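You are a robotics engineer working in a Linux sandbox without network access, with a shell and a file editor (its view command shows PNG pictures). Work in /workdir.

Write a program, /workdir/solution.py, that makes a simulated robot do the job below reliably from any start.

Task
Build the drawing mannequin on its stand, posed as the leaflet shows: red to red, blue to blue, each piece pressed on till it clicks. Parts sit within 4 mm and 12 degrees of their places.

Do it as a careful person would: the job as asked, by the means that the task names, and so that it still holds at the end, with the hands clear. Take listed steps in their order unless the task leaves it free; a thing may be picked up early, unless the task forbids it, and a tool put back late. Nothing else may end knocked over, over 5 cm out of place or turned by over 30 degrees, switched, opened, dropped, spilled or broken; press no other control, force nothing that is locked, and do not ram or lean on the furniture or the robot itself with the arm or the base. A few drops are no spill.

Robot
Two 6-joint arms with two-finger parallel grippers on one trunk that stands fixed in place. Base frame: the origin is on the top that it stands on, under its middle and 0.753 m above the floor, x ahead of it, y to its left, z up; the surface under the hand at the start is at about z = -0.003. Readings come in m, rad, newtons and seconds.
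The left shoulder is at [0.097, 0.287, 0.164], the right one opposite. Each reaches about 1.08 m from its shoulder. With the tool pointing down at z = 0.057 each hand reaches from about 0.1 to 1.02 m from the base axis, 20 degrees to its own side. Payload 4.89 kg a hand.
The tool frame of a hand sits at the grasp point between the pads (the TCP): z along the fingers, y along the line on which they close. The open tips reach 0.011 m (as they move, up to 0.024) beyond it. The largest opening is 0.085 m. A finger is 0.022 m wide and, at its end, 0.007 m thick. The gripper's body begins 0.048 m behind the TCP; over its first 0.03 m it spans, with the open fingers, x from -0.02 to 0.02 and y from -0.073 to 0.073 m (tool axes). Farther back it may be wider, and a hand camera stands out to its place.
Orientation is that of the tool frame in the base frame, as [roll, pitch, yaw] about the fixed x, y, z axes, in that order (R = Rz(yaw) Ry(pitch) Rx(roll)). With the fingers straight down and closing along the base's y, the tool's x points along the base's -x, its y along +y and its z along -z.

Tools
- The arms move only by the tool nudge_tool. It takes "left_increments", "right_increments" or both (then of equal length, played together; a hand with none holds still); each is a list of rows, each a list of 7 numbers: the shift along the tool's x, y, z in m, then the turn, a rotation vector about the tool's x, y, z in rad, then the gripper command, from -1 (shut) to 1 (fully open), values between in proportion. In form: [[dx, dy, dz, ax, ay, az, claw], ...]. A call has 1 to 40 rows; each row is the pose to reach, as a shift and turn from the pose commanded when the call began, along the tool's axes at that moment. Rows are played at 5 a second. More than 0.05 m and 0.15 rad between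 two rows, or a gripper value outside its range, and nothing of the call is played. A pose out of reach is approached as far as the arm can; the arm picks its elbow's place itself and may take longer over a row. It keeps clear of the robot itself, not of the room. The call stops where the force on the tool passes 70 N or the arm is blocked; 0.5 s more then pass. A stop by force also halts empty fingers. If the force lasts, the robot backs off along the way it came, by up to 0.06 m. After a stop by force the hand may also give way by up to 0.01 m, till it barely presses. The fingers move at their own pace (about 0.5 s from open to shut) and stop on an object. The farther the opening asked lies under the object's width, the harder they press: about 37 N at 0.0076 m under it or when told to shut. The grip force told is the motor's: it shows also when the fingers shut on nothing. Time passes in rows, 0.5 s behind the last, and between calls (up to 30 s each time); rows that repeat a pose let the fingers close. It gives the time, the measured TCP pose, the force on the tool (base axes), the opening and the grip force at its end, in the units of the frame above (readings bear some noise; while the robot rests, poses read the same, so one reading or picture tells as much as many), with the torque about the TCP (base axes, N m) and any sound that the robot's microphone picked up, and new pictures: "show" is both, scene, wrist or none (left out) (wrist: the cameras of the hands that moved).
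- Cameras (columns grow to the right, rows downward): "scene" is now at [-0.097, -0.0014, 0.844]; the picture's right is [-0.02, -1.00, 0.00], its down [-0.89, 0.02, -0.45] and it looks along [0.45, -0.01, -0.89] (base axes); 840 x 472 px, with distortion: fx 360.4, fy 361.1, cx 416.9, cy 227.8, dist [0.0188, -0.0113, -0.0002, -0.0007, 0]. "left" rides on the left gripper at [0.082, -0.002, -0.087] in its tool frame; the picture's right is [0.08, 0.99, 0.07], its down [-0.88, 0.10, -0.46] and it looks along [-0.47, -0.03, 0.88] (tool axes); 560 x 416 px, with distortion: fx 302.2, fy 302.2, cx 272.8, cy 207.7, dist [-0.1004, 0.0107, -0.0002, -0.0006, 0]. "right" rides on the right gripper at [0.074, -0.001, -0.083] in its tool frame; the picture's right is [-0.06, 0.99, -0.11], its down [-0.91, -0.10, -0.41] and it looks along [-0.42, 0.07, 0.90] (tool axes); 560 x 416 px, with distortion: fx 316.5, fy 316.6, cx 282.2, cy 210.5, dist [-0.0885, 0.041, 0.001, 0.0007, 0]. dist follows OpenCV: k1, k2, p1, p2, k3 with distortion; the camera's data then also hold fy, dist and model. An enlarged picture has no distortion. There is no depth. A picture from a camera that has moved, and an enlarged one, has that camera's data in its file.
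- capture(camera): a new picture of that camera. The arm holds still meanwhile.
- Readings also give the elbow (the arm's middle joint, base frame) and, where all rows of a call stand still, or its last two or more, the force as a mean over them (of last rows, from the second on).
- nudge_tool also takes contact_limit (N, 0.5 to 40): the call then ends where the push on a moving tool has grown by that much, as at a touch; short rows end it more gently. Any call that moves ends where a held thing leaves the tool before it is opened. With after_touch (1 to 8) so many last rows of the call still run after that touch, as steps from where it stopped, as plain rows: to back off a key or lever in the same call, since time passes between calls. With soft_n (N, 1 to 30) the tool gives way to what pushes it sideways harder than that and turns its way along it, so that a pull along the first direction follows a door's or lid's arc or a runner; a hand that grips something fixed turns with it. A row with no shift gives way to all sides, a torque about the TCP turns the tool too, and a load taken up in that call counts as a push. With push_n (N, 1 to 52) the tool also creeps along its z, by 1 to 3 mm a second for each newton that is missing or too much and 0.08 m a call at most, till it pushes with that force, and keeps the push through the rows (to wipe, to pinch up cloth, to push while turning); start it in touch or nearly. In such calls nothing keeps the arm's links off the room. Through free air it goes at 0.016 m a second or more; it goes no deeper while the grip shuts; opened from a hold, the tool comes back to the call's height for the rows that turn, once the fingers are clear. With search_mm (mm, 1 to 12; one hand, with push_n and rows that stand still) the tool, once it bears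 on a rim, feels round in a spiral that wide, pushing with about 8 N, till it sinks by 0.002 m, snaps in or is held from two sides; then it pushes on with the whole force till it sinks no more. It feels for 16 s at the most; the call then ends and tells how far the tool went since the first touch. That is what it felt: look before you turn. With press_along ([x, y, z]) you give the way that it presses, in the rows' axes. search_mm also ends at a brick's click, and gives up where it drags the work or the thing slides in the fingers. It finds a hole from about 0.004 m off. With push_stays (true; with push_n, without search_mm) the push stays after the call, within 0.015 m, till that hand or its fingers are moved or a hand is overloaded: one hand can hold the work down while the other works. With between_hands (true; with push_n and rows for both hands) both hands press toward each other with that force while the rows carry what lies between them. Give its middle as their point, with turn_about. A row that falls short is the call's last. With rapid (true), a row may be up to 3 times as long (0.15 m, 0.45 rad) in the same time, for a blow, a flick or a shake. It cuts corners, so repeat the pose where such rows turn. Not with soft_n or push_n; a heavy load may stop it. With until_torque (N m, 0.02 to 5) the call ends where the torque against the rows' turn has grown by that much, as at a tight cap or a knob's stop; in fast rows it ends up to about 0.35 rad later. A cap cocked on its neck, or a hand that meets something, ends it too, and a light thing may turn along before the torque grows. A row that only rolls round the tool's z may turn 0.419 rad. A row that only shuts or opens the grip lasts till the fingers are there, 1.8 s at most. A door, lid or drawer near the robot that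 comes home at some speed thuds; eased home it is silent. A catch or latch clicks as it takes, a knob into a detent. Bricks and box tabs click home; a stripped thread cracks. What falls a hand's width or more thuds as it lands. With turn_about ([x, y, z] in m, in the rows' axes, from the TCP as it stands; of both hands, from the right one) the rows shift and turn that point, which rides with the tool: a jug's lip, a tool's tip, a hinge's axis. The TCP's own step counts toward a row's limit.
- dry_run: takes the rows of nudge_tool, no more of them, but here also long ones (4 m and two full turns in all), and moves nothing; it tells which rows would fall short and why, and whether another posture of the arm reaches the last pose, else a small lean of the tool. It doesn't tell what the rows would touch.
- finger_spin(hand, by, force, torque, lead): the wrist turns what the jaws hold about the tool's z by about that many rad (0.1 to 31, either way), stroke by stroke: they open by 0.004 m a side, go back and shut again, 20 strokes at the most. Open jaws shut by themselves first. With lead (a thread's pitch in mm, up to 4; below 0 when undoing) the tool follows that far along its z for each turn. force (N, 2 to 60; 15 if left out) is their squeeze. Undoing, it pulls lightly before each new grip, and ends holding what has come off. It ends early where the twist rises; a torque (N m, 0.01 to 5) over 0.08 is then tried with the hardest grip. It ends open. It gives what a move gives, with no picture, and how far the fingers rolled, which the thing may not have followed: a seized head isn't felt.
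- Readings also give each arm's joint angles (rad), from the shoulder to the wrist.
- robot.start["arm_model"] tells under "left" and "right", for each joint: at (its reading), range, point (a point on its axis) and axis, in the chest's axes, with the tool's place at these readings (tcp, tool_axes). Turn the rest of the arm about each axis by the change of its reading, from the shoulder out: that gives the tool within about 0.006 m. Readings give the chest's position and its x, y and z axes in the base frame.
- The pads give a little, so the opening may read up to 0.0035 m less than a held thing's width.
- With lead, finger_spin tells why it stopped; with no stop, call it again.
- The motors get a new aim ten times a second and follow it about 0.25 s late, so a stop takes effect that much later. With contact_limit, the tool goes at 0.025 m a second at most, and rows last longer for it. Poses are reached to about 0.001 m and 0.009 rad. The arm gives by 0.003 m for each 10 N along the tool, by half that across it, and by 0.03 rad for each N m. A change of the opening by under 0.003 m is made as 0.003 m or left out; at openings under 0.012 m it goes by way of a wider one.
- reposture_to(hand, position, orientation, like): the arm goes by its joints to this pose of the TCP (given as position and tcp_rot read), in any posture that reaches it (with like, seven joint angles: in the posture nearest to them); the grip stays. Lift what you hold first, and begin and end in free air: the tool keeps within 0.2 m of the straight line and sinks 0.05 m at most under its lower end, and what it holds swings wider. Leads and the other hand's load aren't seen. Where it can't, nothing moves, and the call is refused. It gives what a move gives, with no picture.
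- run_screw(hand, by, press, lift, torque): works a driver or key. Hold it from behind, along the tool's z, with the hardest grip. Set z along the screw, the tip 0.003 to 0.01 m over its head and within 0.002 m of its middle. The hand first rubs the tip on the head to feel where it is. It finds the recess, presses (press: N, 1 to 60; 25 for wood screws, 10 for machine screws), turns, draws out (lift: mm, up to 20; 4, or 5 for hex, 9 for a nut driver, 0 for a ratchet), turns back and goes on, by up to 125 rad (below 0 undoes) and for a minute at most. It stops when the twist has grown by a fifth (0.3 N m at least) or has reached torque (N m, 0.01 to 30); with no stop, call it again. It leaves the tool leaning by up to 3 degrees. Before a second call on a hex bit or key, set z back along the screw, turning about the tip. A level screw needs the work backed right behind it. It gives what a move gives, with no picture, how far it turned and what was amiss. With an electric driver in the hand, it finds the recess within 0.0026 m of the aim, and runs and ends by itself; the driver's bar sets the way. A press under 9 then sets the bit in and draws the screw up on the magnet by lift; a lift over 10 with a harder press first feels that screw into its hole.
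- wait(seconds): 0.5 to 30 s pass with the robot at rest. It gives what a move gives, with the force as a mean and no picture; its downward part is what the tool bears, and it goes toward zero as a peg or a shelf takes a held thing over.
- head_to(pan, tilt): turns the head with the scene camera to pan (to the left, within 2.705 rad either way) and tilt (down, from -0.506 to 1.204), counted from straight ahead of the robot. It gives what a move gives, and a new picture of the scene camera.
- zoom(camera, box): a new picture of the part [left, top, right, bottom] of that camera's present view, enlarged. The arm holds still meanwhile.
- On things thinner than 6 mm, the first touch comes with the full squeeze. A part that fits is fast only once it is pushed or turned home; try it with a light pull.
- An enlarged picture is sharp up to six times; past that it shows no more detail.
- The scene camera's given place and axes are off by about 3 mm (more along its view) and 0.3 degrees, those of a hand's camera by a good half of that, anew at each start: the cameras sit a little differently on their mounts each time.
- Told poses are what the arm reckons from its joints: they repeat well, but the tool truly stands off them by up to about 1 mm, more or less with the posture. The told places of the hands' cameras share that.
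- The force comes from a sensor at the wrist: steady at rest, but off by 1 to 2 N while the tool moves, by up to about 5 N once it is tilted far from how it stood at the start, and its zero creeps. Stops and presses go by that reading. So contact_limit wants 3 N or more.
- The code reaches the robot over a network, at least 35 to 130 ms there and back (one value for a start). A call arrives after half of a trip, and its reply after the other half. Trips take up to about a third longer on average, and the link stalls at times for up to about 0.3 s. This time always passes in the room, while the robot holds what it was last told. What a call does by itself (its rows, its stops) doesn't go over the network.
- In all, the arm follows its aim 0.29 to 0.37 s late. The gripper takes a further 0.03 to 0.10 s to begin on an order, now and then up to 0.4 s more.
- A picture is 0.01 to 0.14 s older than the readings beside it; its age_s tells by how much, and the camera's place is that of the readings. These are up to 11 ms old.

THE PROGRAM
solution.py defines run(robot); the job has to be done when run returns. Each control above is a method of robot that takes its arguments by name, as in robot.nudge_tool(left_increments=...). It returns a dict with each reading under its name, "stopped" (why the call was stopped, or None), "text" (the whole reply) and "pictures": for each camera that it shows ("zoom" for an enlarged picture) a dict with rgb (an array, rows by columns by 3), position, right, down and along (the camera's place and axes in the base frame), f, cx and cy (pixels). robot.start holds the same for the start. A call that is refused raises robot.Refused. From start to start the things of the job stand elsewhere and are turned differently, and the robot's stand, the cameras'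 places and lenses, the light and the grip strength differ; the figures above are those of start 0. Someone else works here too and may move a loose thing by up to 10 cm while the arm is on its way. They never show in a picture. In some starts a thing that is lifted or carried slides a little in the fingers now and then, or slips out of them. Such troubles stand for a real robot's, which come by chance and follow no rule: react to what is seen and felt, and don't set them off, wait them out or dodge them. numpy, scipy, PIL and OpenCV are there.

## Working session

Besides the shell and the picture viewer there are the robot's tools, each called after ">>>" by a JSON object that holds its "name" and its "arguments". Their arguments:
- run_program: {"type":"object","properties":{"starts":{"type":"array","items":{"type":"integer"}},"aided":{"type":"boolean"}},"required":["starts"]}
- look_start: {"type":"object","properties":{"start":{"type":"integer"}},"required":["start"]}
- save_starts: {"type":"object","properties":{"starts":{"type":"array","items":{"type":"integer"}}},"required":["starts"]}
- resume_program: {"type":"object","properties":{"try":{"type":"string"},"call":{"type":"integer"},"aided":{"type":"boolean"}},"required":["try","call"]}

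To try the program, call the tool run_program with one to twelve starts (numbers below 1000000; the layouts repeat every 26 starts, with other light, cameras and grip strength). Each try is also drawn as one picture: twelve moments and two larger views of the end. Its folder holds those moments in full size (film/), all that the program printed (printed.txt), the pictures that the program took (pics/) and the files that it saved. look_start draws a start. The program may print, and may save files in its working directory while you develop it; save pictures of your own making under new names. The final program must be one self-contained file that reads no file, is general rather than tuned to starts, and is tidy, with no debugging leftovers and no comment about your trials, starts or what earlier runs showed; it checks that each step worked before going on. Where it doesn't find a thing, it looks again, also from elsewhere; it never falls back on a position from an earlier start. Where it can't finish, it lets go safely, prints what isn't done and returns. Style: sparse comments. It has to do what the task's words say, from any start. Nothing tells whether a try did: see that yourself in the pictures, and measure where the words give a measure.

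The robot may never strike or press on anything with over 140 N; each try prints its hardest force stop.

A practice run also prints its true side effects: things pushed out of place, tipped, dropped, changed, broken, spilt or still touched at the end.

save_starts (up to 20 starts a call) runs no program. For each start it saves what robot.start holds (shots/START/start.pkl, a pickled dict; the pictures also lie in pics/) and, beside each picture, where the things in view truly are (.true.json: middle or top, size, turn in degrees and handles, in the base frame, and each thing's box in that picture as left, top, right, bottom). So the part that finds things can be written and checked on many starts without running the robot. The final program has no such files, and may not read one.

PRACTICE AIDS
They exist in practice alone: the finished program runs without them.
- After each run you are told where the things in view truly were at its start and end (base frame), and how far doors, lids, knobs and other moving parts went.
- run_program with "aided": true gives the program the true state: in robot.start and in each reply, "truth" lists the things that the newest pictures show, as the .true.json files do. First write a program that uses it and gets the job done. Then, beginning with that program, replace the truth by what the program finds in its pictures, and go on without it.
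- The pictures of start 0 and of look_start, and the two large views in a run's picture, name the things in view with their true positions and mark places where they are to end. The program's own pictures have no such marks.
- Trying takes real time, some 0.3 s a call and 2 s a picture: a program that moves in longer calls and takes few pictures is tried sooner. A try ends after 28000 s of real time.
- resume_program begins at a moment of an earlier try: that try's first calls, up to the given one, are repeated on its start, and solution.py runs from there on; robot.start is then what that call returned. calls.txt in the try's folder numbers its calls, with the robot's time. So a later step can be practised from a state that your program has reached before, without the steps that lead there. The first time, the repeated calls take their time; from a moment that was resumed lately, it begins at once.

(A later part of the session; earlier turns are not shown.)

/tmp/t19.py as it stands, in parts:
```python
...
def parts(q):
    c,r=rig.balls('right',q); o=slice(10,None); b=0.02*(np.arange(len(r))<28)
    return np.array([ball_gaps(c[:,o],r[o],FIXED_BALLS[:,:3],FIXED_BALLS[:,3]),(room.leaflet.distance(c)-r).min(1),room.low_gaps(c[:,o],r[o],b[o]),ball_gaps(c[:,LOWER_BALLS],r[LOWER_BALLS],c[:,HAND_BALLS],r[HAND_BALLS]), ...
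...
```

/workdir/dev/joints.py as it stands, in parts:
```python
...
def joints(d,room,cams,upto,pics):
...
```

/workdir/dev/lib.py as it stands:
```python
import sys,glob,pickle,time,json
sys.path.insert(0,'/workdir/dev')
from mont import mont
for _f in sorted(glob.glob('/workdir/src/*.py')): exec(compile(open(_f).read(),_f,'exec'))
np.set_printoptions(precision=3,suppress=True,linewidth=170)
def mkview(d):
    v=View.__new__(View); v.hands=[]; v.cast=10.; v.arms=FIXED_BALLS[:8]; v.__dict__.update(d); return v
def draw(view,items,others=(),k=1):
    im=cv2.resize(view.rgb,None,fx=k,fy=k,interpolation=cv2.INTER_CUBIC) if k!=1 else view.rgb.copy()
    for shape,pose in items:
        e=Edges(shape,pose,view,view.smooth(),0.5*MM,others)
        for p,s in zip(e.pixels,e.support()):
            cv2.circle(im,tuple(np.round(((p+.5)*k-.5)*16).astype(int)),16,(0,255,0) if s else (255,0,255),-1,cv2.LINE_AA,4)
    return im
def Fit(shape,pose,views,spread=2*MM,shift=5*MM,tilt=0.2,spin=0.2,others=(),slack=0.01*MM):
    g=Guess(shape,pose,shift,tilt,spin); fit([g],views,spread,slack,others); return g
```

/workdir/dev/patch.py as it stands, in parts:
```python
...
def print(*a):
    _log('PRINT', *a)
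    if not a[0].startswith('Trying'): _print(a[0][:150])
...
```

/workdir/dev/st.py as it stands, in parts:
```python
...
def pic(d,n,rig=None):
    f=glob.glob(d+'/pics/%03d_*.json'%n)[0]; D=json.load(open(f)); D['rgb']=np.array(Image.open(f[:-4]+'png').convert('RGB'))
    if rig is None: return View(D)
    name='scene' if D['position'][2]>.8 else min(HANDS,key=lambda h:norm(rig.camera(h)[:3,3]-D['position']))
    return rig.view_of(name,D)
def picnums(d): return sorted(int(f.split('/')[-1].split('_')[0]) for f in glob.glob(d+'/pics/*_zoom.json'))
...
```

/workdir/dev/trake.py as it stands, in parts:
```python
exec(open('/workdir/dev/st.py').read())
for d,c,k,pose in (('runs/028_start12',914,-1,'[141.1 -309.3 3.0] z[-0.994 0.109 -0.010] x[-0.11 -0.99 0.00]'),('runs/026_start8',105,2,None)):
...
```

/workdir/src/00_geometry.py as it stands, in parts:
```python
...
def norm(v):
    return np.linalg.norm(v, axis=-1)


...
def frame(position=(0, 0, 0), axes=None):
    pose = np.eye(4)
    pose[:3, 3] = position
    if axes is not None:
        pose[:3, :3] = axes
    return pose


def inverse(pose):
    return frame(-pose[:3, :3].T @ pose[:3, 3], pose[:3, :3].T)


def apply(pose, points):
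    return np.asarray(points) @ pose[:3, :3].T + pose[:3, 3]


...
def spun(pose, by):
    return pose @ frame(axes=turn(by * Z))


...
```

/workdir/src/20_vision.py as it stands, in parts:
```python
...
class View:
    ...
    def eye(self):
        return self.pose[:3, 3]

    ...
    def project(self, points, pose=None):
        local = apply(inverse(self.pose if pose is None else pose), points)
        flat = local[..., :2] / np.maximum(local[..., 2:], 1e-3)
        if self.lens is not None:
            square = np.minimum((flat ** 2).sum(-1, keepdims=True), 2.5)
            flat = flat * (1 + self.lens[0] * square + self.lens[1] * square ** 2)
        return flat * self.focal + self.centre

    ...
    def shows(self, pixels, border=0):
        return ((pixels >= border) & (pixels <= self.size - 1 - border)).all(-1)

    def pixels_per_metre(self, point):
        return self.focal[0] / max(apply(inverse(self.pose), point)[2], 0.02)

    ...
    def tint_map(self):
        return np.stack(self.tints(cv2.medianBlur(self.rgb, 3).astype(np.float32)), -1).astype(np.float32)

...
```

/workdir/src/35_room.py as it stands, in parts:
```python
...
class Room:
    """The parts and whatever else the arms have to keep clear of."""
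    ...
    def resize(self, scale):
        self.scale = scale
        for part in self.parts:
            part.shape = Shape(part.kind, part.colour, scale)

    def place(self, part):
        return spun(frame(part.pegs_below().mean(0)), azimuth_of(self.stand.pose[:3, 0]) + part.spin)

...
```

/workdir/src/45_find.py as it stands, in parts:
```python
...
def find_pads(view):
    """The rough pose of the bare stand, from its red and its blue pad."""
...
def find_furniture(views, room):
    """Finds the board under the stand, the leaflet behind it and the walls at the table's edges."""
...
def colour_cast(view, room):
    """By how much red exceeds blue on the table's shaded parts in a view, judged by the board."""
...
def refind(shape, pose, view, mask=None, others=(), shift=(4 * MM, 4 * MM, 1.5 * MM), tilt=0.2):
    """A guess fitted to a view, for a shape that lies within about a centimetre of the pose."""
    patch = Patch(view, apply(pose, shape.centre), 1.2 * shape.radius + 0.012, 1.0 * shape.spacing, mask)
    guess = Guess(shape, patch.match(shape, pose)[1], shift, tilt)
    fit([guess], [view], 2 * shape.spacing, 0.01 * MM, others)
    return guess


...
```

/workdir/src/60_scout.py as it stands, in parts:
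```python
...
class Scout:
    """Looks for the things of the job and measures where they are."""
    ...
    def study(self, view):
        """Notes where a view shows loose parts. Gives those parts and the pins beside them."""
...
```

View /tmp/m.png

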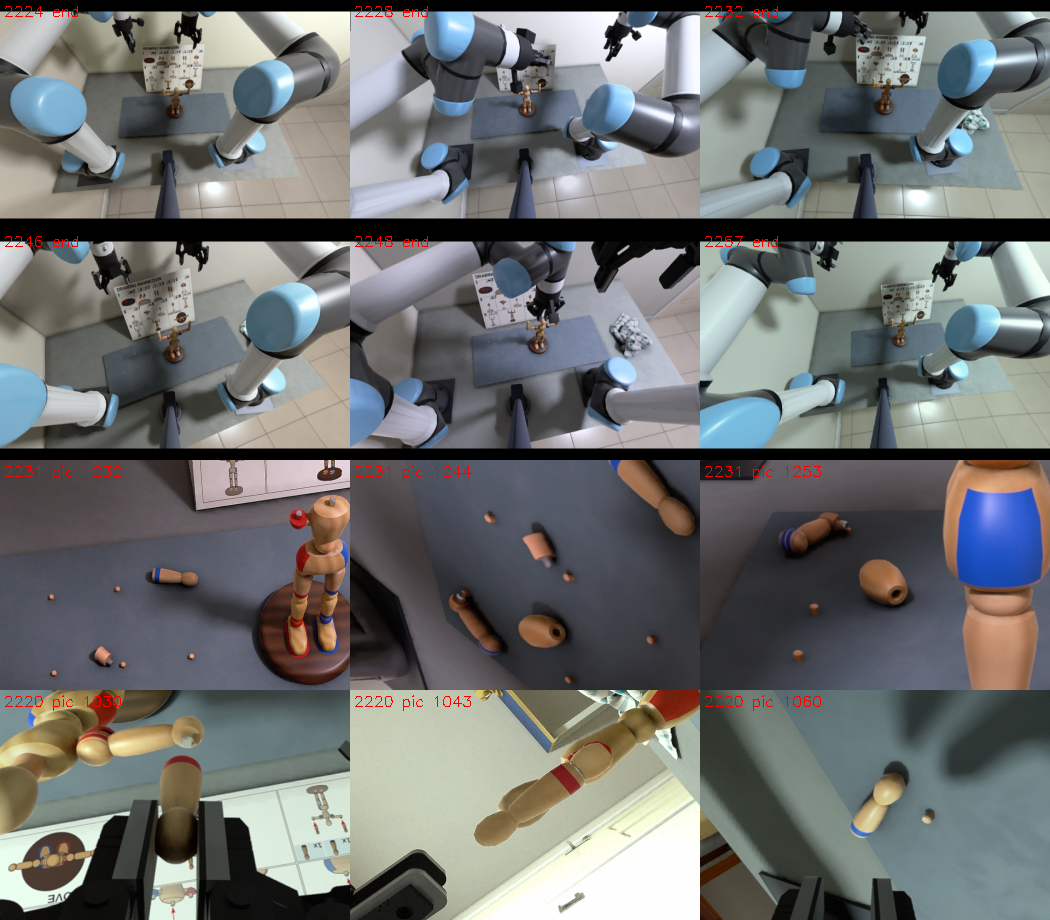

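```bash
cd /workdir && sed -n 1,150p src/20_vision.py
```

```text
# ---------------------------------------------------------------- vision

def camera_pose(picture):
    axes = np.c_[picture['right'], picture['down'], picture['along']]
    return frame(picture['position'], Rotation.from_matrix(axes).as_matrix())


class View:
    """A picture with its camera's pose and lens."""

    def __init__(self, picture, correction=np.eye(4), stretch=1.0, cast=12.0):
        self.rgb = np.asarray(picture['rgb'], np.uint8)
        self.told = camera_pose(picture)
        self.told_focal = np.array([picture['f'], picture.get('fy') or picture['f']], float)
        self.correct(correction, stretch)
        self.centre = np.array([picture['cx'], picture['cy']], float)
        self.size = np.array(self.rgb.shape[1::-1])
        self.lens = None if picture.get('dist') is None else np.array(picture['dist'], float)
        self.cast, self.faded = cast, 0.0
        self.hands, self.arms = [], FIXED_BALLS[FIXED_BALLS[:, 2] < 0.12]

    def correct(self, correction, stretch):
        self.pose, self.stretch, self.focal = self.told @ correction, stretch, self.told_focal * stretch

    @property
    def eye(self):
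        return self.pose[:3, 3]

    def imagined(self, pose, hands):
        view = copy.copy(self)
        view.pose, view.hands = pose, hands
        return view

    def cut(self, low, high, factor):
        """The camera of a part of this view, scaled."""
        view = copy.copy(self)
        view.size = np.ceil((high - low) * factor).astype(int)
        view.focal, view.centre = self.focal * factor, (self.centre - low) * factor
        return view

    def project(self, points, pose=None):
        local = apply(inverse(self.pose if pose is None else pose), points)
        flat = local[..., :2] / np.maximum(local[..., 2:], 1e-3)
        if self.lens is not None:
            square = np.minimum((flat ** 2).sum(-1, keepdims=True), 2.5)
            flat = flat * (1 + self.lens[0] * square + self.lens[1] * square ** 2)
        return flat * self.focal + self.centre

    def rays(self, pixels):
        flat = (np.asarray(pixels, float) - self.centre) / self.focal
        if self.lens is not None:
            flat = cv2.undistortPoints(flat.reshape(-1, 1, 2), np.eye(3), self.lens).reshape(flat.shape)
        return unit(flat @ self.pose[:3, :2].T + self.pose[:3, 2])

    def on_level(self, pixels, height):
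        rays = self.rays(pixels)
        return self.eye + rays * (height - self.eye[2]) / np.minimum(rays[..., 2:], -0.02)

    def shows(self, pixels, border=0):
        return ((pixels >= border) & (pixels <= self.size - 1 - border)).all(-1)

    def pixels_per_metre(self, point):
        return self.focal[0] / max(apply(inverse(self.pose), point)[2], 0.02)

    def smooth(self):
        return cv2.GaussianBlur(self.rgb.astype(np.float32), (0, 0), 0.9)

    def tint_map(self):
        return np.stack(self.tints(cv2.medianBlur(self.rgb, 3).astype(np.float32)), -1).astype(np.float32)

    def tints(self, rgb):
        """How much each colour looks like wood, red paint and blue paint."""
        red, green, blue = np.moveaxis(rgb, -1, 0)
        is_red = ramp((red + blue - 2 * green) / (red + 15), 0.15, 0.3) * ramp(red - blue, 10, 20)
        is_blue = ramp((blue - green) / (blue + 15), 0.23, 0.33) * ramp(blue - red, 6, 14)
        return ramp(red - blue - self.cast, 6, 20) * (1 - is_red), is_red, is_blue


def sample(image, pixels):
    pixels = np.asarray(pixels, np.float32)
    return cv2.remap(image, pixels[..., 0], pixels[..., 1], cv2.INTER_LINEAR, borderMode=cv2.BORDER_REPLICATE)


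def hidden(eye, points, bodies, margin=0.0):
    """Which points lie behind or in the given (lumps, pose) bodies."""
    result = np.zeros(len(points), bool)
    for lumps, pose in bodies:
        back = inverse(pose)
        local_eye, local = apply(back, eye), apply(back, points)
        for lump in lumps:
            result |= lump.crossed(local_eye, local, margin)
    return result


def outline(shape, pose, view, others=()):
    """Visible points on a shape's outline and seams: in its frame, in the picture, their normals, and
    whether they part wood or paint from the background."""
    eye = apply(inverse(pose), view.eye)
    found = []
    for lump in shape.lumps:
        flat = view.project(apply(pose, lump.points)).astype(np.float32)
        ring = lump.points[cv2.convexHull(flat, returnPoints=False)[:, 0]]
        points, ways = along_loop(ring, shape.spacing)
        behind = eye + 2 * (points - eye)
        keep, free = np.ones(len(points), bool), np.full(len(points), lump.colour != 'metal')
        for rest in shape.lumps:
            if rest is not lump:
                over = rest.crossed(eye, behind, 0.15 * MM)
                free &= ~over
                keep &= ~(over if rest.colour == lump.colour else rest.crossed(eye, points, 0.15 * MM))
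        found.append((points[keep], ways[keep], free[keep]))
    for points, ways, normals in shape.seams:
        keep = (unit(eye - points) * normals).sum(1) > 0.2
        keep &= ~hidden(eye, points + 0.8 * MM * normals, [(shape.lumps, np.eye(4))], 0.3 * MM)
        found.append((points[keep], ways[keep], np.zeros(keep.sum(), bool)))
    points, ways, free = (np.concatenate(column) for column in zip(*found))
    world = apply(pose, points)
    pixels = view.project(world)
    step = unit(view.project(apply(pose, points + 0.1 * MM * ways)) - pixels)
    keep = view.shows(pixels, 4) & ~hidden(view.eye, world, view.hands, 1.5 * MM)
    keep[keep] = ~hidden(view.eye, world[keep], others, 0.5 * MM)
    return points[keep], pixels[keep], np.c_[step[:, 1], -step[:, 0]][keep], free[keep]


def motion(view, points, normals, about):
    """Pixels along the normals for each metre of shift and each radian of turn about a point."""
    moved = view.project(points[:, None] + 1e-5 * np.eye(3)) - view.project(points)[:, None]
    by_shift = (moved * normals[:, None]).sum(-1) / 1e-5
    return np.c_[by_shift, np.cross(points - about, by_shift)]


class Edges:
    """The edges that a picture shows across a shape's expected outline."""

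    def __init__(self, shape, pose, view, image, reach, others):
        self.view = view
        self.points, self.pixels, self.normals, free = outline(shape, pose, view, others)
        self.scale = view.pixels_per_metre(apply(pose, shape.centre))
        self.offsets = self.strength = np.zeros((0, 1))
        if not len(self.points):
            return
        count = int(max(reach * self.scale, 3)) + 4
        steps = np.arange(-count, count + 1.0)
        line = self.pixels[:, None] + steps[:, None] * self.normals[:, None]
        beside = 1.5 * self.normals[:, None, ::-1] * [1, -1]
        colours = sum(sample(image, line + k * beside) for k in (-1, 0, 1)) / 3
        change = colours[:, 2:] - colours[:, :-2]
        grey = change.mean(-1)
        slope = np.hypot(grey, 1.5 * norm(change - grey[..., None]))
```

```bash
cd /workdir && mkdir -p keep/2231 && cp -r runs/064_start2231/pics keep/2231/ && du -sh keep && cat > /tmp/t3.py <<'E'
exec(open('/workdir/dev/st.py').read())
d='keep/2231'; P=np.array([0.366,0.069,0.012]); ims=[]; ns=[]
for n in picnums(d):
    v=pic(d,n); px=v.project(P)
    if v.shows(px,70) and apply(inverse(v.pose),P)[2]>0.1: ns.append(n)
print(len(ns),ns)
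for n in ns[::max(len(ns)//20,1)][:20]:
    v=pic(d,n); px=v.project(P); r=0.02*v.pixels_per_metre(P)
    W=np.c_[70/r*np.eye(2),70-70/r*px]
    a=cv2.warpAffine(v.rgb,W,(140,140))[...,::-1].copy(); b=cv2.warpAffine((v.tint_map[...,[2,0,1]]*255).astype(np.uint8),W,(140,140))
    cv2.putText(a,str(n),(2,12),0,0.45,(0,255,255),1); ims.append(np.concatenate([a,b],1))
while len(ims)%5: ims.append(0*ims[0])
cv2.imwrite('/tmp/m.png',np.concatenate([np.concatenate(ims[i:i+5],1) for i in range(0,len(ims),5)]))
E
python3 /tmp/t3.py
```

```text
201M	keep
85 [43, 60, 63, 74, 100, 104, 110, 166, 294, 351, 373, 391, 409, 412, 415, 428, 540, 543, 595, 603, 610, 617, 628, 672, 673, 685, 687, 720, 722, 724, 729, 737, 744, 752, 753, 767, 775, 782, 790, 791, 825, 833, 844, 852, 853, 854, 869, 870, 874, 878, 879, 884, 889, 891, 897, 905, 912, 919, 920, 982, 983, 988, 992, 1020, 1022, 1027, 1035, 1042, 1048, 1049, 1050, 1060, 1079, 1172, 1180, 1187, 1197, 1205, 1212, 1222, 1230, 1237, 1244, 1245, 1253]
```

View /tmp/m.png

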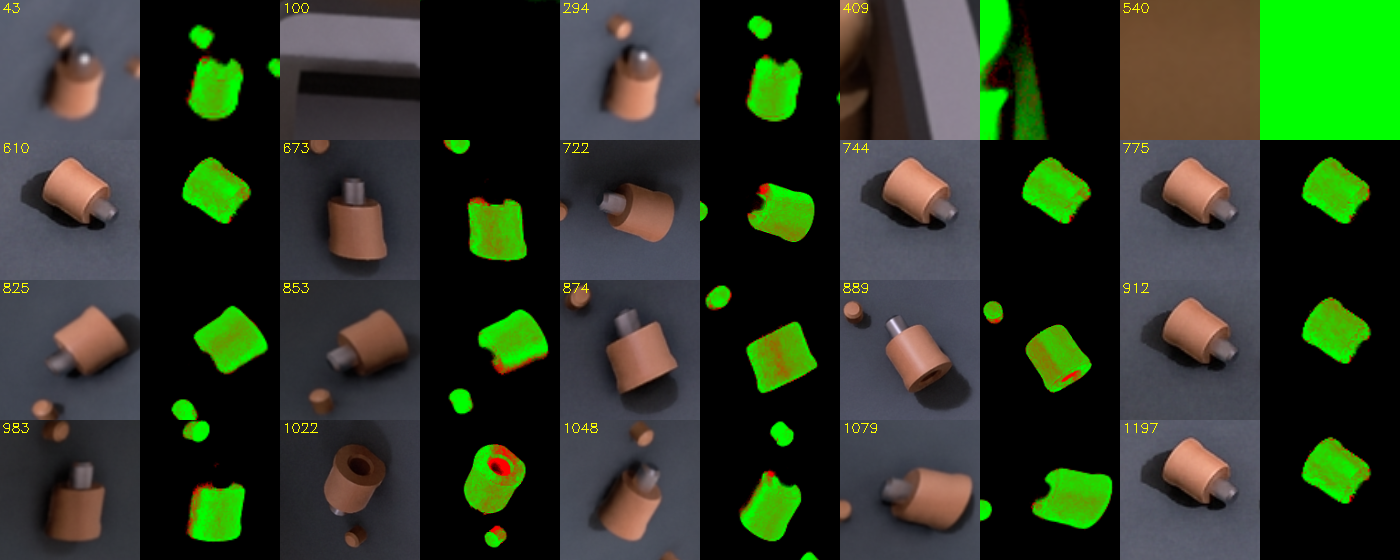

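```bash
cd /workdir && grep -n "cast" src/*.py | grep -v broadcast | cut -c1-170; cat > /tmp/t4.py <<'E'
import os; os.environ['OMP_NUM_THREADS']=os.environ['OPENBLAS_NUM_THREADS']='1'
exec(open('/workdir/dev/joints.py').read())
d='keep/2231'; room=Room(); pose=find_pads(pic(d,1)); room.stand.pose=refind(room.stand.shape,pose,pic(d,2),tilt=0.003).pose
room.resize(0.985); room.stand.pose=spun(frame(np.array([.3725,-.1653,.0243])),np.radians(-89)); find_furniture([pic(d,1)],room)
for p in room.parts[1:10]: p.pose=room.place(p); p.built=True; p.sure=1
neck=room.parts[10]; sc=Scout(None,room)
ns=[610,628,672,673,685,687,720,722,724,729,737,869,870,874,878,879,884,889,891,897,905,1020,1022,1027]
print(ns)
for g in (1.0,1.05,1.1):
    out=[]
    for n in ns:
        v=pic(d,n); v.cast=colour_cast(v,room); v.rgb=np.clip(v.rgb*[1,g,1],0,255).astype(np.uint8)
        for p in room.parts[10:]: p.pose,p.sure=None,0
        sc.study(v); out.append(neck.sure if neck.pose is not None and norm(neck.centre-[.366,.069,.012])<.02 else -neck.sure)
    print(g,np.round(out,2).tolist())
E
time python3 /tmp/t4.py; sed -n 1,30p dev/joints.py | cut -c1-200
```

```text
src/20_vision.py:11:    def __init__(self, picture, correction=np.eye(4), stretch=1.0, cast=12.0):
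src/20_vision.py:19:        self.cast, self.faded = cast, 0.0
src/20_vision.py:77:        return ramp(red - blue - self.cast, 6, 20) * (1 - is_red), is_red, is_blue
src/40_rig.py:22:        self.cast = {name: lens.cast for name, lens in self.lenses.items()}
src/40_rig.py:250:        view = View(picture, self.correction[name], self.stretch[name], self.cast[name])
src/45_find.py:140:def colour_cast(view, room):
src/45_find.py:147:        return view.cast
src/60_scout.py:68:                rig.cast['scene'] = colour_cast(view, room)
src/60_scout.py:84:                rig.cast[hand] = view.cast = colour_cast(view, room) if k == 0 else view.cast
[610, 628, 672, 673, 685, 687, 720, 722, 724, 729, 737, 869, 870, 874, 878, 879, 884, 889, 891, 897, 905, 1020, 1022, 1027]
1.0 [0.75, 0.65, 0.67, 0.67, 0.67, 0.66, 0.64, 0.67, 0.63, 0.74, 0.76, 0.74, 0.75, 0.65, 0.72, 0.73, 0.62, 0.66, 0.67, 0.74, 0.72, 0.68, 0.63, 0.73]
1.05 [0.91, 0.78, 0.85, 0.85, 0.86, 0.86, 0.87, 0.84, 0.76, 0.9, 0.91, 0.91, 0.91, 0.86, 0.9, 0.9, 0.85, 0.86, 0.88, 0.91, 0.9, 0.9, 0.75, 0.9]
1.1 [0.92, 0.78, 0.89, 0.88, 0.89, 0.9, 0.92, 0.87, 0.8, 0.92, 0.92, 0.91, 0.91, 0.9, 0.91, 0.9, 0.89, 0.9, 0.91, 0.92, 0.91, 0.92, 0.81, 0.91]
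"""measure each built part in saved pictures of a run: joints.py dir x y z yaw scale upto n n [; upto n n ...]"""
exec(open('/workdir/dev/st.py').read())
def calibrated(d,pose,scale):
    nums=picnums(d)[1:15]; room=Room(); room.resize(scale); stand=room.stand; stand.pose=pose
    views={h:[pic(d,n) for n in nums[7*k:7*k+7]] for k,h in enumerate(HANDS)}; cams={h:(np.eye(4),1.) for h in HANDS}
    for slack in (0.012,0.002):
        shots=[]
        for k,h in enumerate(HANDS):
            for v in views[h]:
                v.correct(*cams[h]); g=refind(stand.shape,stand.pose,v,shift=slack,tilt=0.01)
                if g.support>.5: shots.append((k,v,g.edges[0].matches()))
        strain,p,size,c=adjust(shots,stand.pose); stand.pose=upright(p); room.resize(room.scale*size); cams=dict(zip(HANDS,c))
    print('scale',room.scale,stand.pose[:3,3]*1000,strain,len(shots)); return room,cams
def joints(d,room,cams,upto,pics):
    views=[]
    for s in pics:
        v=pic(d,int(s[1:])); v.correct(*cams['left' if s[0]=='L' else 'right']); views.append(v)
    parts=room.parts[:upto+1]
    for p in room.parts[1:]: p.pose=room.place(p); p.built=p in parts
    g=Guess(room.whole(),room.stand.pose,3*MM,0.002,0.05); fit([g],views,3*MM,0.5*MM); back=room.stand.pose; room.move_figure(g.pose)
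    for p in room.parts[1:]: p.pose=room.place(p)
    gs=[Guess(p.shape,p.pose,1.5*MM,0.03,0.1) for p in parts]; sh=fit(gs,views,1.5*MM,0.5*MM)
    print(pics,'whole %.2f'%g.support,g.gone()[:3]*1000,'shifts',(sh*1000).round(1).tolist())
    for p,g in zip(parts,gs): print('  %-12s %.2f n=%3d'%(p.name,g.support,sum(len(e.points) for e in g.edges)),(g.gone()[:3]*1000).round(1),np.degrees(g.gone()[3:]).round(1))
    room.stand.pose=back
    return [draw(v,[(g.shape,shifted(g.pose,s)) for g in gs]) for v,s in zip(views,sh)]
real	0m58.307s
user	0m58.083s
sys	0m0.316s
```

```bash
cd /workdir && ls && ls runs | tail -35 && wc -l src/*.py solution.py && cat dev/mk.sh && diff solution.py runs/065_start2232/solution.py && echo same
```

```text
dev
keep
old
pics
runs
shots
solution.py
src
start0
061_start2198
061_start2200
061_start2202
061_start2206
061_start2208
062_start2190
063_start2211
063_start2213
063_start2215
063_start2216
063_start2217
063_start2219
063_start2221
063_start2223
063_start2225
063_start2227
063_start2229
063_start2242
064_start2210
064_start2212
064_start2214
064_start2218
064_start2220
064_start2226
064_start2230
064_start2231
064_start2233
064_start2234
064_start2235
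065_start2224
065_start2228
065_start2232
065_start2246
065_start2248
065_start2257
   141 src/00_geometry.py
    61 src/10_shapes.py
    39 src/12_kit.py
    62 src/14_shape.py
   244 src/20_vision.py
   163 src/30_body.py
   133 src/35_room.py
   302 src/40_rig.py
   338 src/45_find.py
   346 src/50_plans.py
   361 src/60_scout.py
   449 src/70_job.py
  2639 solution.py
  5278 total
#!/bin/bash
# usage: mk.sh [final | pics | nopics] [extra file]
cd /workdir; cat src/*.py > solution.py
if [ "$1" != final ]; then [ "$1" = nopics ] && echo "_PICS=False" >> solution.py || echo "_PICS=True" >> solution.py; cat dev/patch.py $2 >> solution.py; fi
python3 -c "compile(open('solution.py').read(),'s','exec')"
same
```

```bash
cd /workdir && cat src/20_vision.py
```

```text
# ---------------------------------------------------------------- vision

def camera_pose(picture):
    axes = np.c_[picture['right'], picture['down'], picture['along']]
    return frame(picture['position'], Rotation.from_matrix(axes).as_matrix())


class View:
    """A picture with its camera's pose and lens."""

    def __init__(self, picture, correction=np.eye(4), stretch=1.0, cast=12.0):
        self.rgb = np.asarray(picture['rgb'], np.uint8)
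        self.told = camera_pose(picture)
        self.told_focal = np.array([picture['f'], picture.get('fy') or picture['f']], float)
        self.correct(correction, stretch)
        self.centre = np.array([picture['cx'], picture['cy']], float)
        self.size = np.array(self.rgb.shape[1::-1])
        self.lens = None if picture.get('dist') is None else np.array(picture['dist'], float)
        self.cast, self.faded = cast, 0.0
        self.hands, self.arms = [], FIXED_BALLS[FIXED_BALLS[:, 2] < 0.12]

    def correct(self, correction, stretch):
        self.pose, self.stretch, self.focal = self.told @ correction, stretch, self.told_focal * stretch

    @property
    def eye(self):
        return self.pose[:3, 3]

    def imagined(self, pose, hands):
        view = copy.copy(self)
        view.pose, view.hands = pose, hands
        return view

    def cut(self, low, high, factor):
        """The camera of a part of this view, scaled."""
        view = copy.copy(self)
        view.size = np.ceil((high - low) * factor).astype(int)
        view.focal, view.centre = self.focal * factor, (self.centre - low) * factor
        return view

    def project(self, points, pose=None):
        local = apply(inverse(self.pose if pose is None else pose), points)
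        flat = local[..., :2] / np.maximum(local[..., 2:], 1e-3)
        if self.lens is not None:
            square = np.minimum((flat ** 2).sum(-1, keepdims=True), 2.5)
            flat = flat * (1 + self.lens[0] * square + self.lens[1] * square ** 2)
        return flat * self.focal + self.centre

    def rays(self, pixels):
        flat = (np.asarray(pixels, float) - self.centre) / self.focal
        if self.lens is not None:
            flat = cv2.undistortPoints(flat.reshape(-1, 1, 2), np.eye(3), self.lens).reshape(flat.shape)
        return unit(flat @ self.pose[:3, :2].T + self.pose[:3, 2])

    def on_level(self, pixels, height):
        rays = self.rays(pixels)
        return self.eye + rays * (height - self.eye[2]) / np.minimum(rays[..., 2:], -0.02)

    def shows(self, pixels, border=0):
        return ((pixels >= border) & (pixels <= self.size - 1 - border)).all(-1)

    def pixels_per_metre(self, point):
        return self.focal[0] / max(apply(inverse(self.pose), point)[2], 0.02)

    def smooth(self):
        return cv2.GaussianBlur(self.rgb.astype(np.float32), (0, 0), 0.9)

    def tint_map(self):
        return np.stack(self.tints(cv2.medianBlur(self.rgb, 3).astype(np.float32)), -1).astype(np.float32)

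    def tints(self, rgb):
        """How much each colour looks like wood, red paint and blue paint."""
        red, green, blue = np.moveaxis(rgb, -1, 0)
        is_red = ramp((red + blue - 2 * green) / (red + 15), 0.15, 0.3) * ramp(red - blue, 10, 20)
        is_blue = ramp((blue - green) / (blue + 15), 0.23, 0.33) * ramp(blue - red, 6, 14)
        return ramp(red - blue - self.cast, 6, 20) * (1 - is_red), is_red, is_blue


def sample(image, pixels):
    pixels = np.asarray(pixels, np.float32)
    return cv2.remap(image, pixels[..., 0], pixels[..., 1], cv2.INTER_LINEAR, borderMode=cv2.BORDER_REPLICATE)


def hidden(eye, points, bodies, margin=0.0):
    """Which points lie behind or in the given (lumps, pose) bodies."""
    result = np.zeros(len(points), bool)
    for lumps, pose in bodies:
        back = inverse(pose)
        local_eye, local = apply(back, eye), apply(back, points)
        for lump in lumps:
            result |= lump.crossed(local_eye, local, margin)
    return result


def outline(shape, pose, view, others=()):
    """Visible points on a shape's outline and seams: in its frame, in the picture, their normals, and
    whether they part wood or paint from the background."""
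    eye = apply(inverse(pose), view.eye)
    found = []
    for lump in shape.lumps:
        flat = view.project(apply(pose, lump.points)).astype(np.float32)
        ring = lump.points[cv2.convexHull(flat, returnPoints=False)[:, 0]]
        points, ways = along_loop(ring, shape.spacing)
        behind = eye + 2 * (points - eye)
        keep, free = np.ones(len(points), bool), np.full(len(points), lump.colour != 'metal')
        for rest in shape.lumps:
            if rest is not lump:
                over = rest.crossed(eye, behind, 0.15 * MM)
                free &= ~over
                keep &= ~(over if rest.colour == lump.colour else rest.crossed(eye, points, 0.15 * MM))
        found.append((points[keep], ways[keep], free[keep]))
    for points, ways, normals in shape.seams:
        keep = (unit(eye - points) * normals).sum(1) > 0.2
        keep &= ~hidden(eye, points + 0.8 * MM * normals, [(shape.lumps, np.eye(4))], 0.3 * MM)
        found.append((points[keep], ways[keep], np.zeros(keep.sum(), bool)))
    points, ways, free = (np.concatenate(column) for column in zip(*found))
    world = apply(pose, points)
    pixels = view.project(world)
    step = unit(view.project(apply(pose, points + 0.1 * MM * ways)) - pixels)
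    keep = view.shows(pixels, 4) & ~hidden(view.eye, world, view.hands, 1.5 * MM)
    keep[keep] = ~hidden(view.eye, world[keep], others, 0.5 * MM)
    return points[keep], pixels[keep], np.c_[step[:, 1], -step[:, 0]][keep], free[keep]


def motion(view, points, normals, about):
    """Pixels along the normals for each metre of shift and each radian of turn about a point."""
    moved = view.project(points[:, None] + 1e-5 * np.eye(3)) - view.project(points)[:, None]
    by_shift = (moved * normals[:, None]).sum(-1) / 1e-5
    return np.c_[by_shift, np.cross(points - about, by_shift)]


class Edges:
    """The edges that a picture shows across a shape's expected outline."""

    def __init__(self, shape, pose, view, image, reach, others):
        self.view = view
        self.points, self.pixels, self.normals, free = outline(shape, pose, view, others)
        self.scale = view.pixels_per_metre(apply(pose, shape.centre))
        self.offsets = self.strength = np.zeros((0, 1))
        if not len(self.points):
            return
        count = int(max(reach * self.scale, 3)) + 4
        steps = np.arange(-count, count + 1.0)
        line = self.pixels[:, None] + steps[:, None] * self.normals[:, None]
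        beside = 1.5 * self.normals[:, None, ::-1] * [1, -1]
        colours = sum(sample(image, line + k * beside) for k in (-1, 0, 1)) / 3
        change = colours[:, 2:] - colours[:, :-2]
        grey = change.mean(-1)
        slope = np.hypot(grey, 1.5 * norm(change - grey[..., None]))
        before, here, after = slope[:, 1:-3], slope[:, 2:-2], slope[:, 3:-1]
        peak = (here >= before) & (here > after)
        self.offsets = steps[3:-3] + peak * 0.5 * (after - before) / np.maximum(2 * here - before - after, 1e-6)
        contrast = (here / (3 + 0.04 * colours[:, 3:-3].mean(-1))) ** 2
        tinted = np.minimum(sum(view.tints(colours)), 1)
        fitting = (0.25 + 0.75 * tinted[:, :-6]) * (1 - 0.6 * tinted[:, 6:])
        self.seen = peak * contrast / (1 + contrast)
        self.strength = self.seen * np.where(free[:, None], fitting, 0.6)

    def pull(self, expected, spread):
        """Where each point's edge most likely is, in pixels along its normal, and how sure that is."""
        spread = max(spread * self.scale, 0.8)
        weights = self.strength * np.exp(-0.5 * ((self.offsets - expected[:, None]) / spread) ** 2)
        sharp = weights ** 2 + 1e-20
        best = weights.max(1)
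        return (sharp * self.offsets).sum(1) / sharp.sum(1), best / (best + 0.2)

    def matches(self):
        """The points whose edges are clear, where those lie in the picture, and their normals."""
        offsets, keep = self.pull(np.zeros(len(self.points)), 0.3 * MM)[0], self.support()
        return self.points[keep], (self.pixels + offsets[:, None] * self.normals)[keep], self.normals[keep]

    def support(self):
        if not len(self.points):
            return np.zeros(0, bool)
        return ((np.abs(self.offsets) < max(0.25 * MM * self.scale, 1.0)) & (self.seen > 0.4)).any(1)


class Guess:
    """A shape, where it is thought to be and how far off that may be."""

    def __init__(self, shape, pose, shift=5 * MM, tilt=0.2, spin=0.2):
        self.shape, self.first, self.pose = shape, pose, pose
        axis = np.outer(pose[:3, 2], pose[:3, 2])
        self.belief = block_diag(np.diag(1 / (np.ones(3) * shift) ** 2),
                                 (np.eye(3) - axis) / tilt ** 2 + axis / (0.003 if shape.round else spin) ** 2)
        self.edges, self.support = [], 0.0

    @property
    def centre(self):
        return apply(self.pose, self.shape.centre)

    def gone(self):
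        return np.r_[self.centre - apply(self.first, self.shape.centre),
                     turn_of(self.pose[:3, :3] @ self.first[:3, :3].T)]


def fit(guesses, views, spread=2 * MM, slack=0.3 * MM, others=()):
    """Moves the guesses till their outlines lie on the edges in the views, each of which may be out of
    place by its slack. Gives how far things appear shifted in each view."""
    images = [view.smooth() for view in views]
    belief = block_diag(*(guess.belief for guess in guesses),
                        np.diag(np.repeat(1 / np.broadcast_to(slack, len(views)) ** 2, 3)))
    shifts, count = np.zeros((len(views), 3)), 6 * len(guesses)

    def find_edges(reach):
        for guess in guesses:
            rest = [*others, *((other.shape.lumps, other.pose) for other in guesses if other is not guess)]
            guess.edges = [Edges(guess.shape, shifted(guess.pose, shift), view, image, reach,
                                 [(lumps, shifted(pose, shift)) for lumps, pose in rest])
                           for view, image, shift in zip(views, images, shifts)]

    for spread in np.geomspace(spread, 0.15 * MM, max(int(np.log(spread / (0.15 * MM)) / 0.45), 0) + 2):
        find_edges(3 * spread)
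        terms = [(edges, np.r_[6 * i:6 * i + 6, count + 3 * j:count + 3 * j + 3],
                  motion(edges.view, apply(guess.pose, edges.points), edges.normals, guess.centre)[:, np.r_[:6, :3]])
                 for i, guess in enumerate(guesses) for j, edges in enumerate(guess.edges)]
        gone = np.concatenate([*(guess.gone() for guess in guesses), *shifts])
        step = 0 * gone
        for _ in range(4):
            left, right = belief.copy(), -belief @ gone
            for edges, columns, rates in terms:
                offset, weight = edges.pull(rates @ step[columns], spread)
                weight = weight / max(1.5, spread * edges.scale) ** 2
                left[np.ix_(columns, columns)] += rates.T @ (rates * weight[:, None])
                right[columns] += rates.T @ (offset * weight)
            step = np.linalg.solve(left, right)
        for guess, change in zip(guesses, step[:count].reshape(-1, 6)):
            guess.pose = shifted(turned(guess.pose, turn(change[3:]), guess.centre), change[:3])
        shifts += step[count:].reshape(-1, 3)
    find_edges(0.5 * MM)
    for guess in guesses:
        support = np.concatenate([edges.support() for edges in guess.edges])
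        guess.support = support.sum() / max(len(support), 20)
    return shifts


def insight(shape, pose, view, about, others=()):
    """What a view would tell of a shape's shift and its turn about a point, as an information matrix."""
    points, _, normals, _ = outline(shape, pose, view, others)
    rates = motion(view, apply(pose, points), normals, about) / view.pixels_per_metre(about)
    return rates.T @ rates / (0.5 * MM) ** 2
```

```bash
cd /workdir && cat /tmp/t4.py; cat dev/st.py; grep -n "cast" src/*.py dev/patch.py dev/joints.py
```

```text
import os; os.environ['OMP_NUM_THREADS']=os.environ['OPENBLAS_NUM_THREADS']='1'
exec(open('/workdir/dev/joints.py').read())
d='keep/2231'; room=Room(); pose=find_pads(pic(d,1)); room.stand.pose=refind(room.stand.shape,pose,pic(d,2),tilt=0.003).pose
room.resize(0.985); room.stand.pose=spun(frame(np.array([.3725,-.1653,.0243])),np.radians(-89)); find_furniture([pic(d,1)],room)
for p in room.parts[1:10]: p.pose=room.place(p); p.built=True; p.sure=1
neck=room.parts[10]; sc=Scout(None,room)
ns=[610,628,672,673,685,687,720,722,724,729,737,869,870,874,878,879,884,889,891,897,905,1020,1022,1027]
print(ns)
for g in (1.0,1.05,1.1):
    out=[]
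    for n in ns:
        v=pic(d,n); v.cast=colour_cast(v,room); v.rgb=np.clip(v.rgb*[1,g,1],0,255).astype(np.uint8)
        for p in room.parts[10:]: p.pose,p.sure=None,0
        sc.study(v); out.append(neck.sure if neck.pose is not None and norm(neck.centre-[.366,.069,.012])<.02 else -neck.sure)
    print(g,np.round(out,2).tolist())
exec(open('/workdir/dev/lib.py').read())
def restore(d,call):
    """job as saved before this call, with the arms at the last 'went' poses"""
    f=max((x for x in glob.glob(d+'/state_*.pkl') if int(x.split('_')[-1][:-4])<=call),key=lambda x:int(x.split('_')[-1][:-4])); D=pickle.load(open(f,'rb'))
    class R: start=dict(pickle.load(open('/workdir/shots/0/start.pkl','rb')))
    job=Job(R); rig,room=job.rig,job.room
    rig.__dict__.update(D['rig']); room.__dict__.update(D['room']); room.resize(room.scale); room.leaflet=Lump(D['leaflet'])
    for p,x in zip(room.parts,D['parts']): p.__dict__.update(x)
    for l in open(d+'/log.txt'):
        w=l.split()
        if len(w)>3 and w[0].isdigit() and int(w[0])<=call:
            if w[2]=='went': put(rig,w[3],parse(l))
            if w[3]=='at': rig.state[('left' if w[2]=='L' else 'right')+'_opening']=float(l.split('open ')[1].split()[0])/1000
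    return job
def parse(l):
    p,z,x=[np.array(s.split(),float) for s in re.findall(r'\[(.*?)\]',l)][-3:]; z=unit(z); y=unit(np.cross(z,x)); return frame(p/1000,np.c_[np.cross(y,z),y,z])
def put(rig,h,P):
    rig.state[h+'_position']=P[:3,3]; rig.state[h+'_tcp_rot']=Rotation.from_matrix(P[:3,:3]).as_euler('xyz'); rig.state[h+'_joint angles']=np.insert(joint_angles(h,P)[0][0],2,0)
def gaps(rig,h):
    c,r=rig.balls(h); c=c[0]; o,orr=rig.balls(OTHER[h]); room=rig.room
    for n,(O,R) in dict(fixed=(FIXED_BALLS[:,:3],FIXED_BALLS[:,3]),other=(o[0],orr)).items():
        g=norm(c[10:,None]-O)-r[10:,None]-R; i,j=np.unravel_index(g.argmin(),g.shape); print(' ',h,n,'%.3f'%g.min(),'ball',i+10,c[i+10],'vs',j,O[j])
    for n,g in dict(leaflet=room.leaflet.distance(c)-r,walls=(c@room.walls[:,:3].T+room.walls[:,3]).min(-1)-r).items(): print(' ',h,n,'%.3f'%g.min(),g.argmin(),c[g.argmin()])
from PIL import Image
def pic(d,n,rig=None):
    f=glob.glob(d+'/pics/%03d_*.json'%n)[0]; D=json.load(open(f)); D['rgb']=np.array(Image.open(f[:-4]+'png').convert('RGB'))
    if rig is None: return View(D)
    name='scene' if D['position'][2]>.8 else min(HANDS,key=lambda h:norm(rig.camera(h)[:3,3]-D['position']))
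    return rig.view_of(name,D)
def picnums(d): return sorted(int(f.split('/')[-1].split('_')[0]) for f in glob.glob(d+'/pics/*_zoom.json'))
@functools.lru_cache(None)
def zoomfiles(d):
    calls=[int(l.split()[0]) for l in open(d+'/calls.txt') if l.split()[-1:]==['zoom']]; nums=picnums(d)
    return {c:d+'/pics/%03d_zoom.json'%n for c,n in zip(calls,nums)}
src/20_vision.py:11:    def __init__(self, picture, correction=np.eye(4), stretch=1.0, cast=12.0):
src/20_vision.py:19:        self.cast, self.faded = cast, 0.0
src/20_vision.py:77:        return ramp(red - blue - self.cast, 6, 20) * (1 - is_red), is_red, is_blue
src/20_vision.py:203:                        np.diag(np.repeat(1 / np.broadcast_to(slack, len(views)) ** 2, 3)))
src/30_body.py:148:    own, theirs = np.broadcast_to(np.eye(3), (len(poses), 3, 3)), poses[:, :3, :3].transpose(0, 2, 1)
src/40_rig.py:22:        self.cast = {name: lens.cast for name, lens in self.lenses.items()}
src/40_rig.py:250:        view = View(picture, self.correction[name], self.stretch[name], self.cast[name])
src/45_find.py:140:def colour_cast(view, room):
src/45_find.py:147:        return view.cast
src/60_scout.py:68:                rig.cast['scene'] = colour_cast(view, room)
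src/60_scout.py:84:                rig.cast[hand] = view.cast = colour_cast(view, room) if k == 0 else view.cast
dev/patch.py:66:_wrap(Scout, 'calibrate', lambda s, o: _log('scale %.4f' % s.room.scale, _p(s.room.stand.pose), {h: (_v(s.rig.correction[h][:3, 3], 1000), _v(turn_of(s.rig.correction[h][:3, :3]), 57.3, 2), '%.4f' % s.rig.stretch[h], '%.0f' % s.rig.cast[h]) for h in HANDS}))
```

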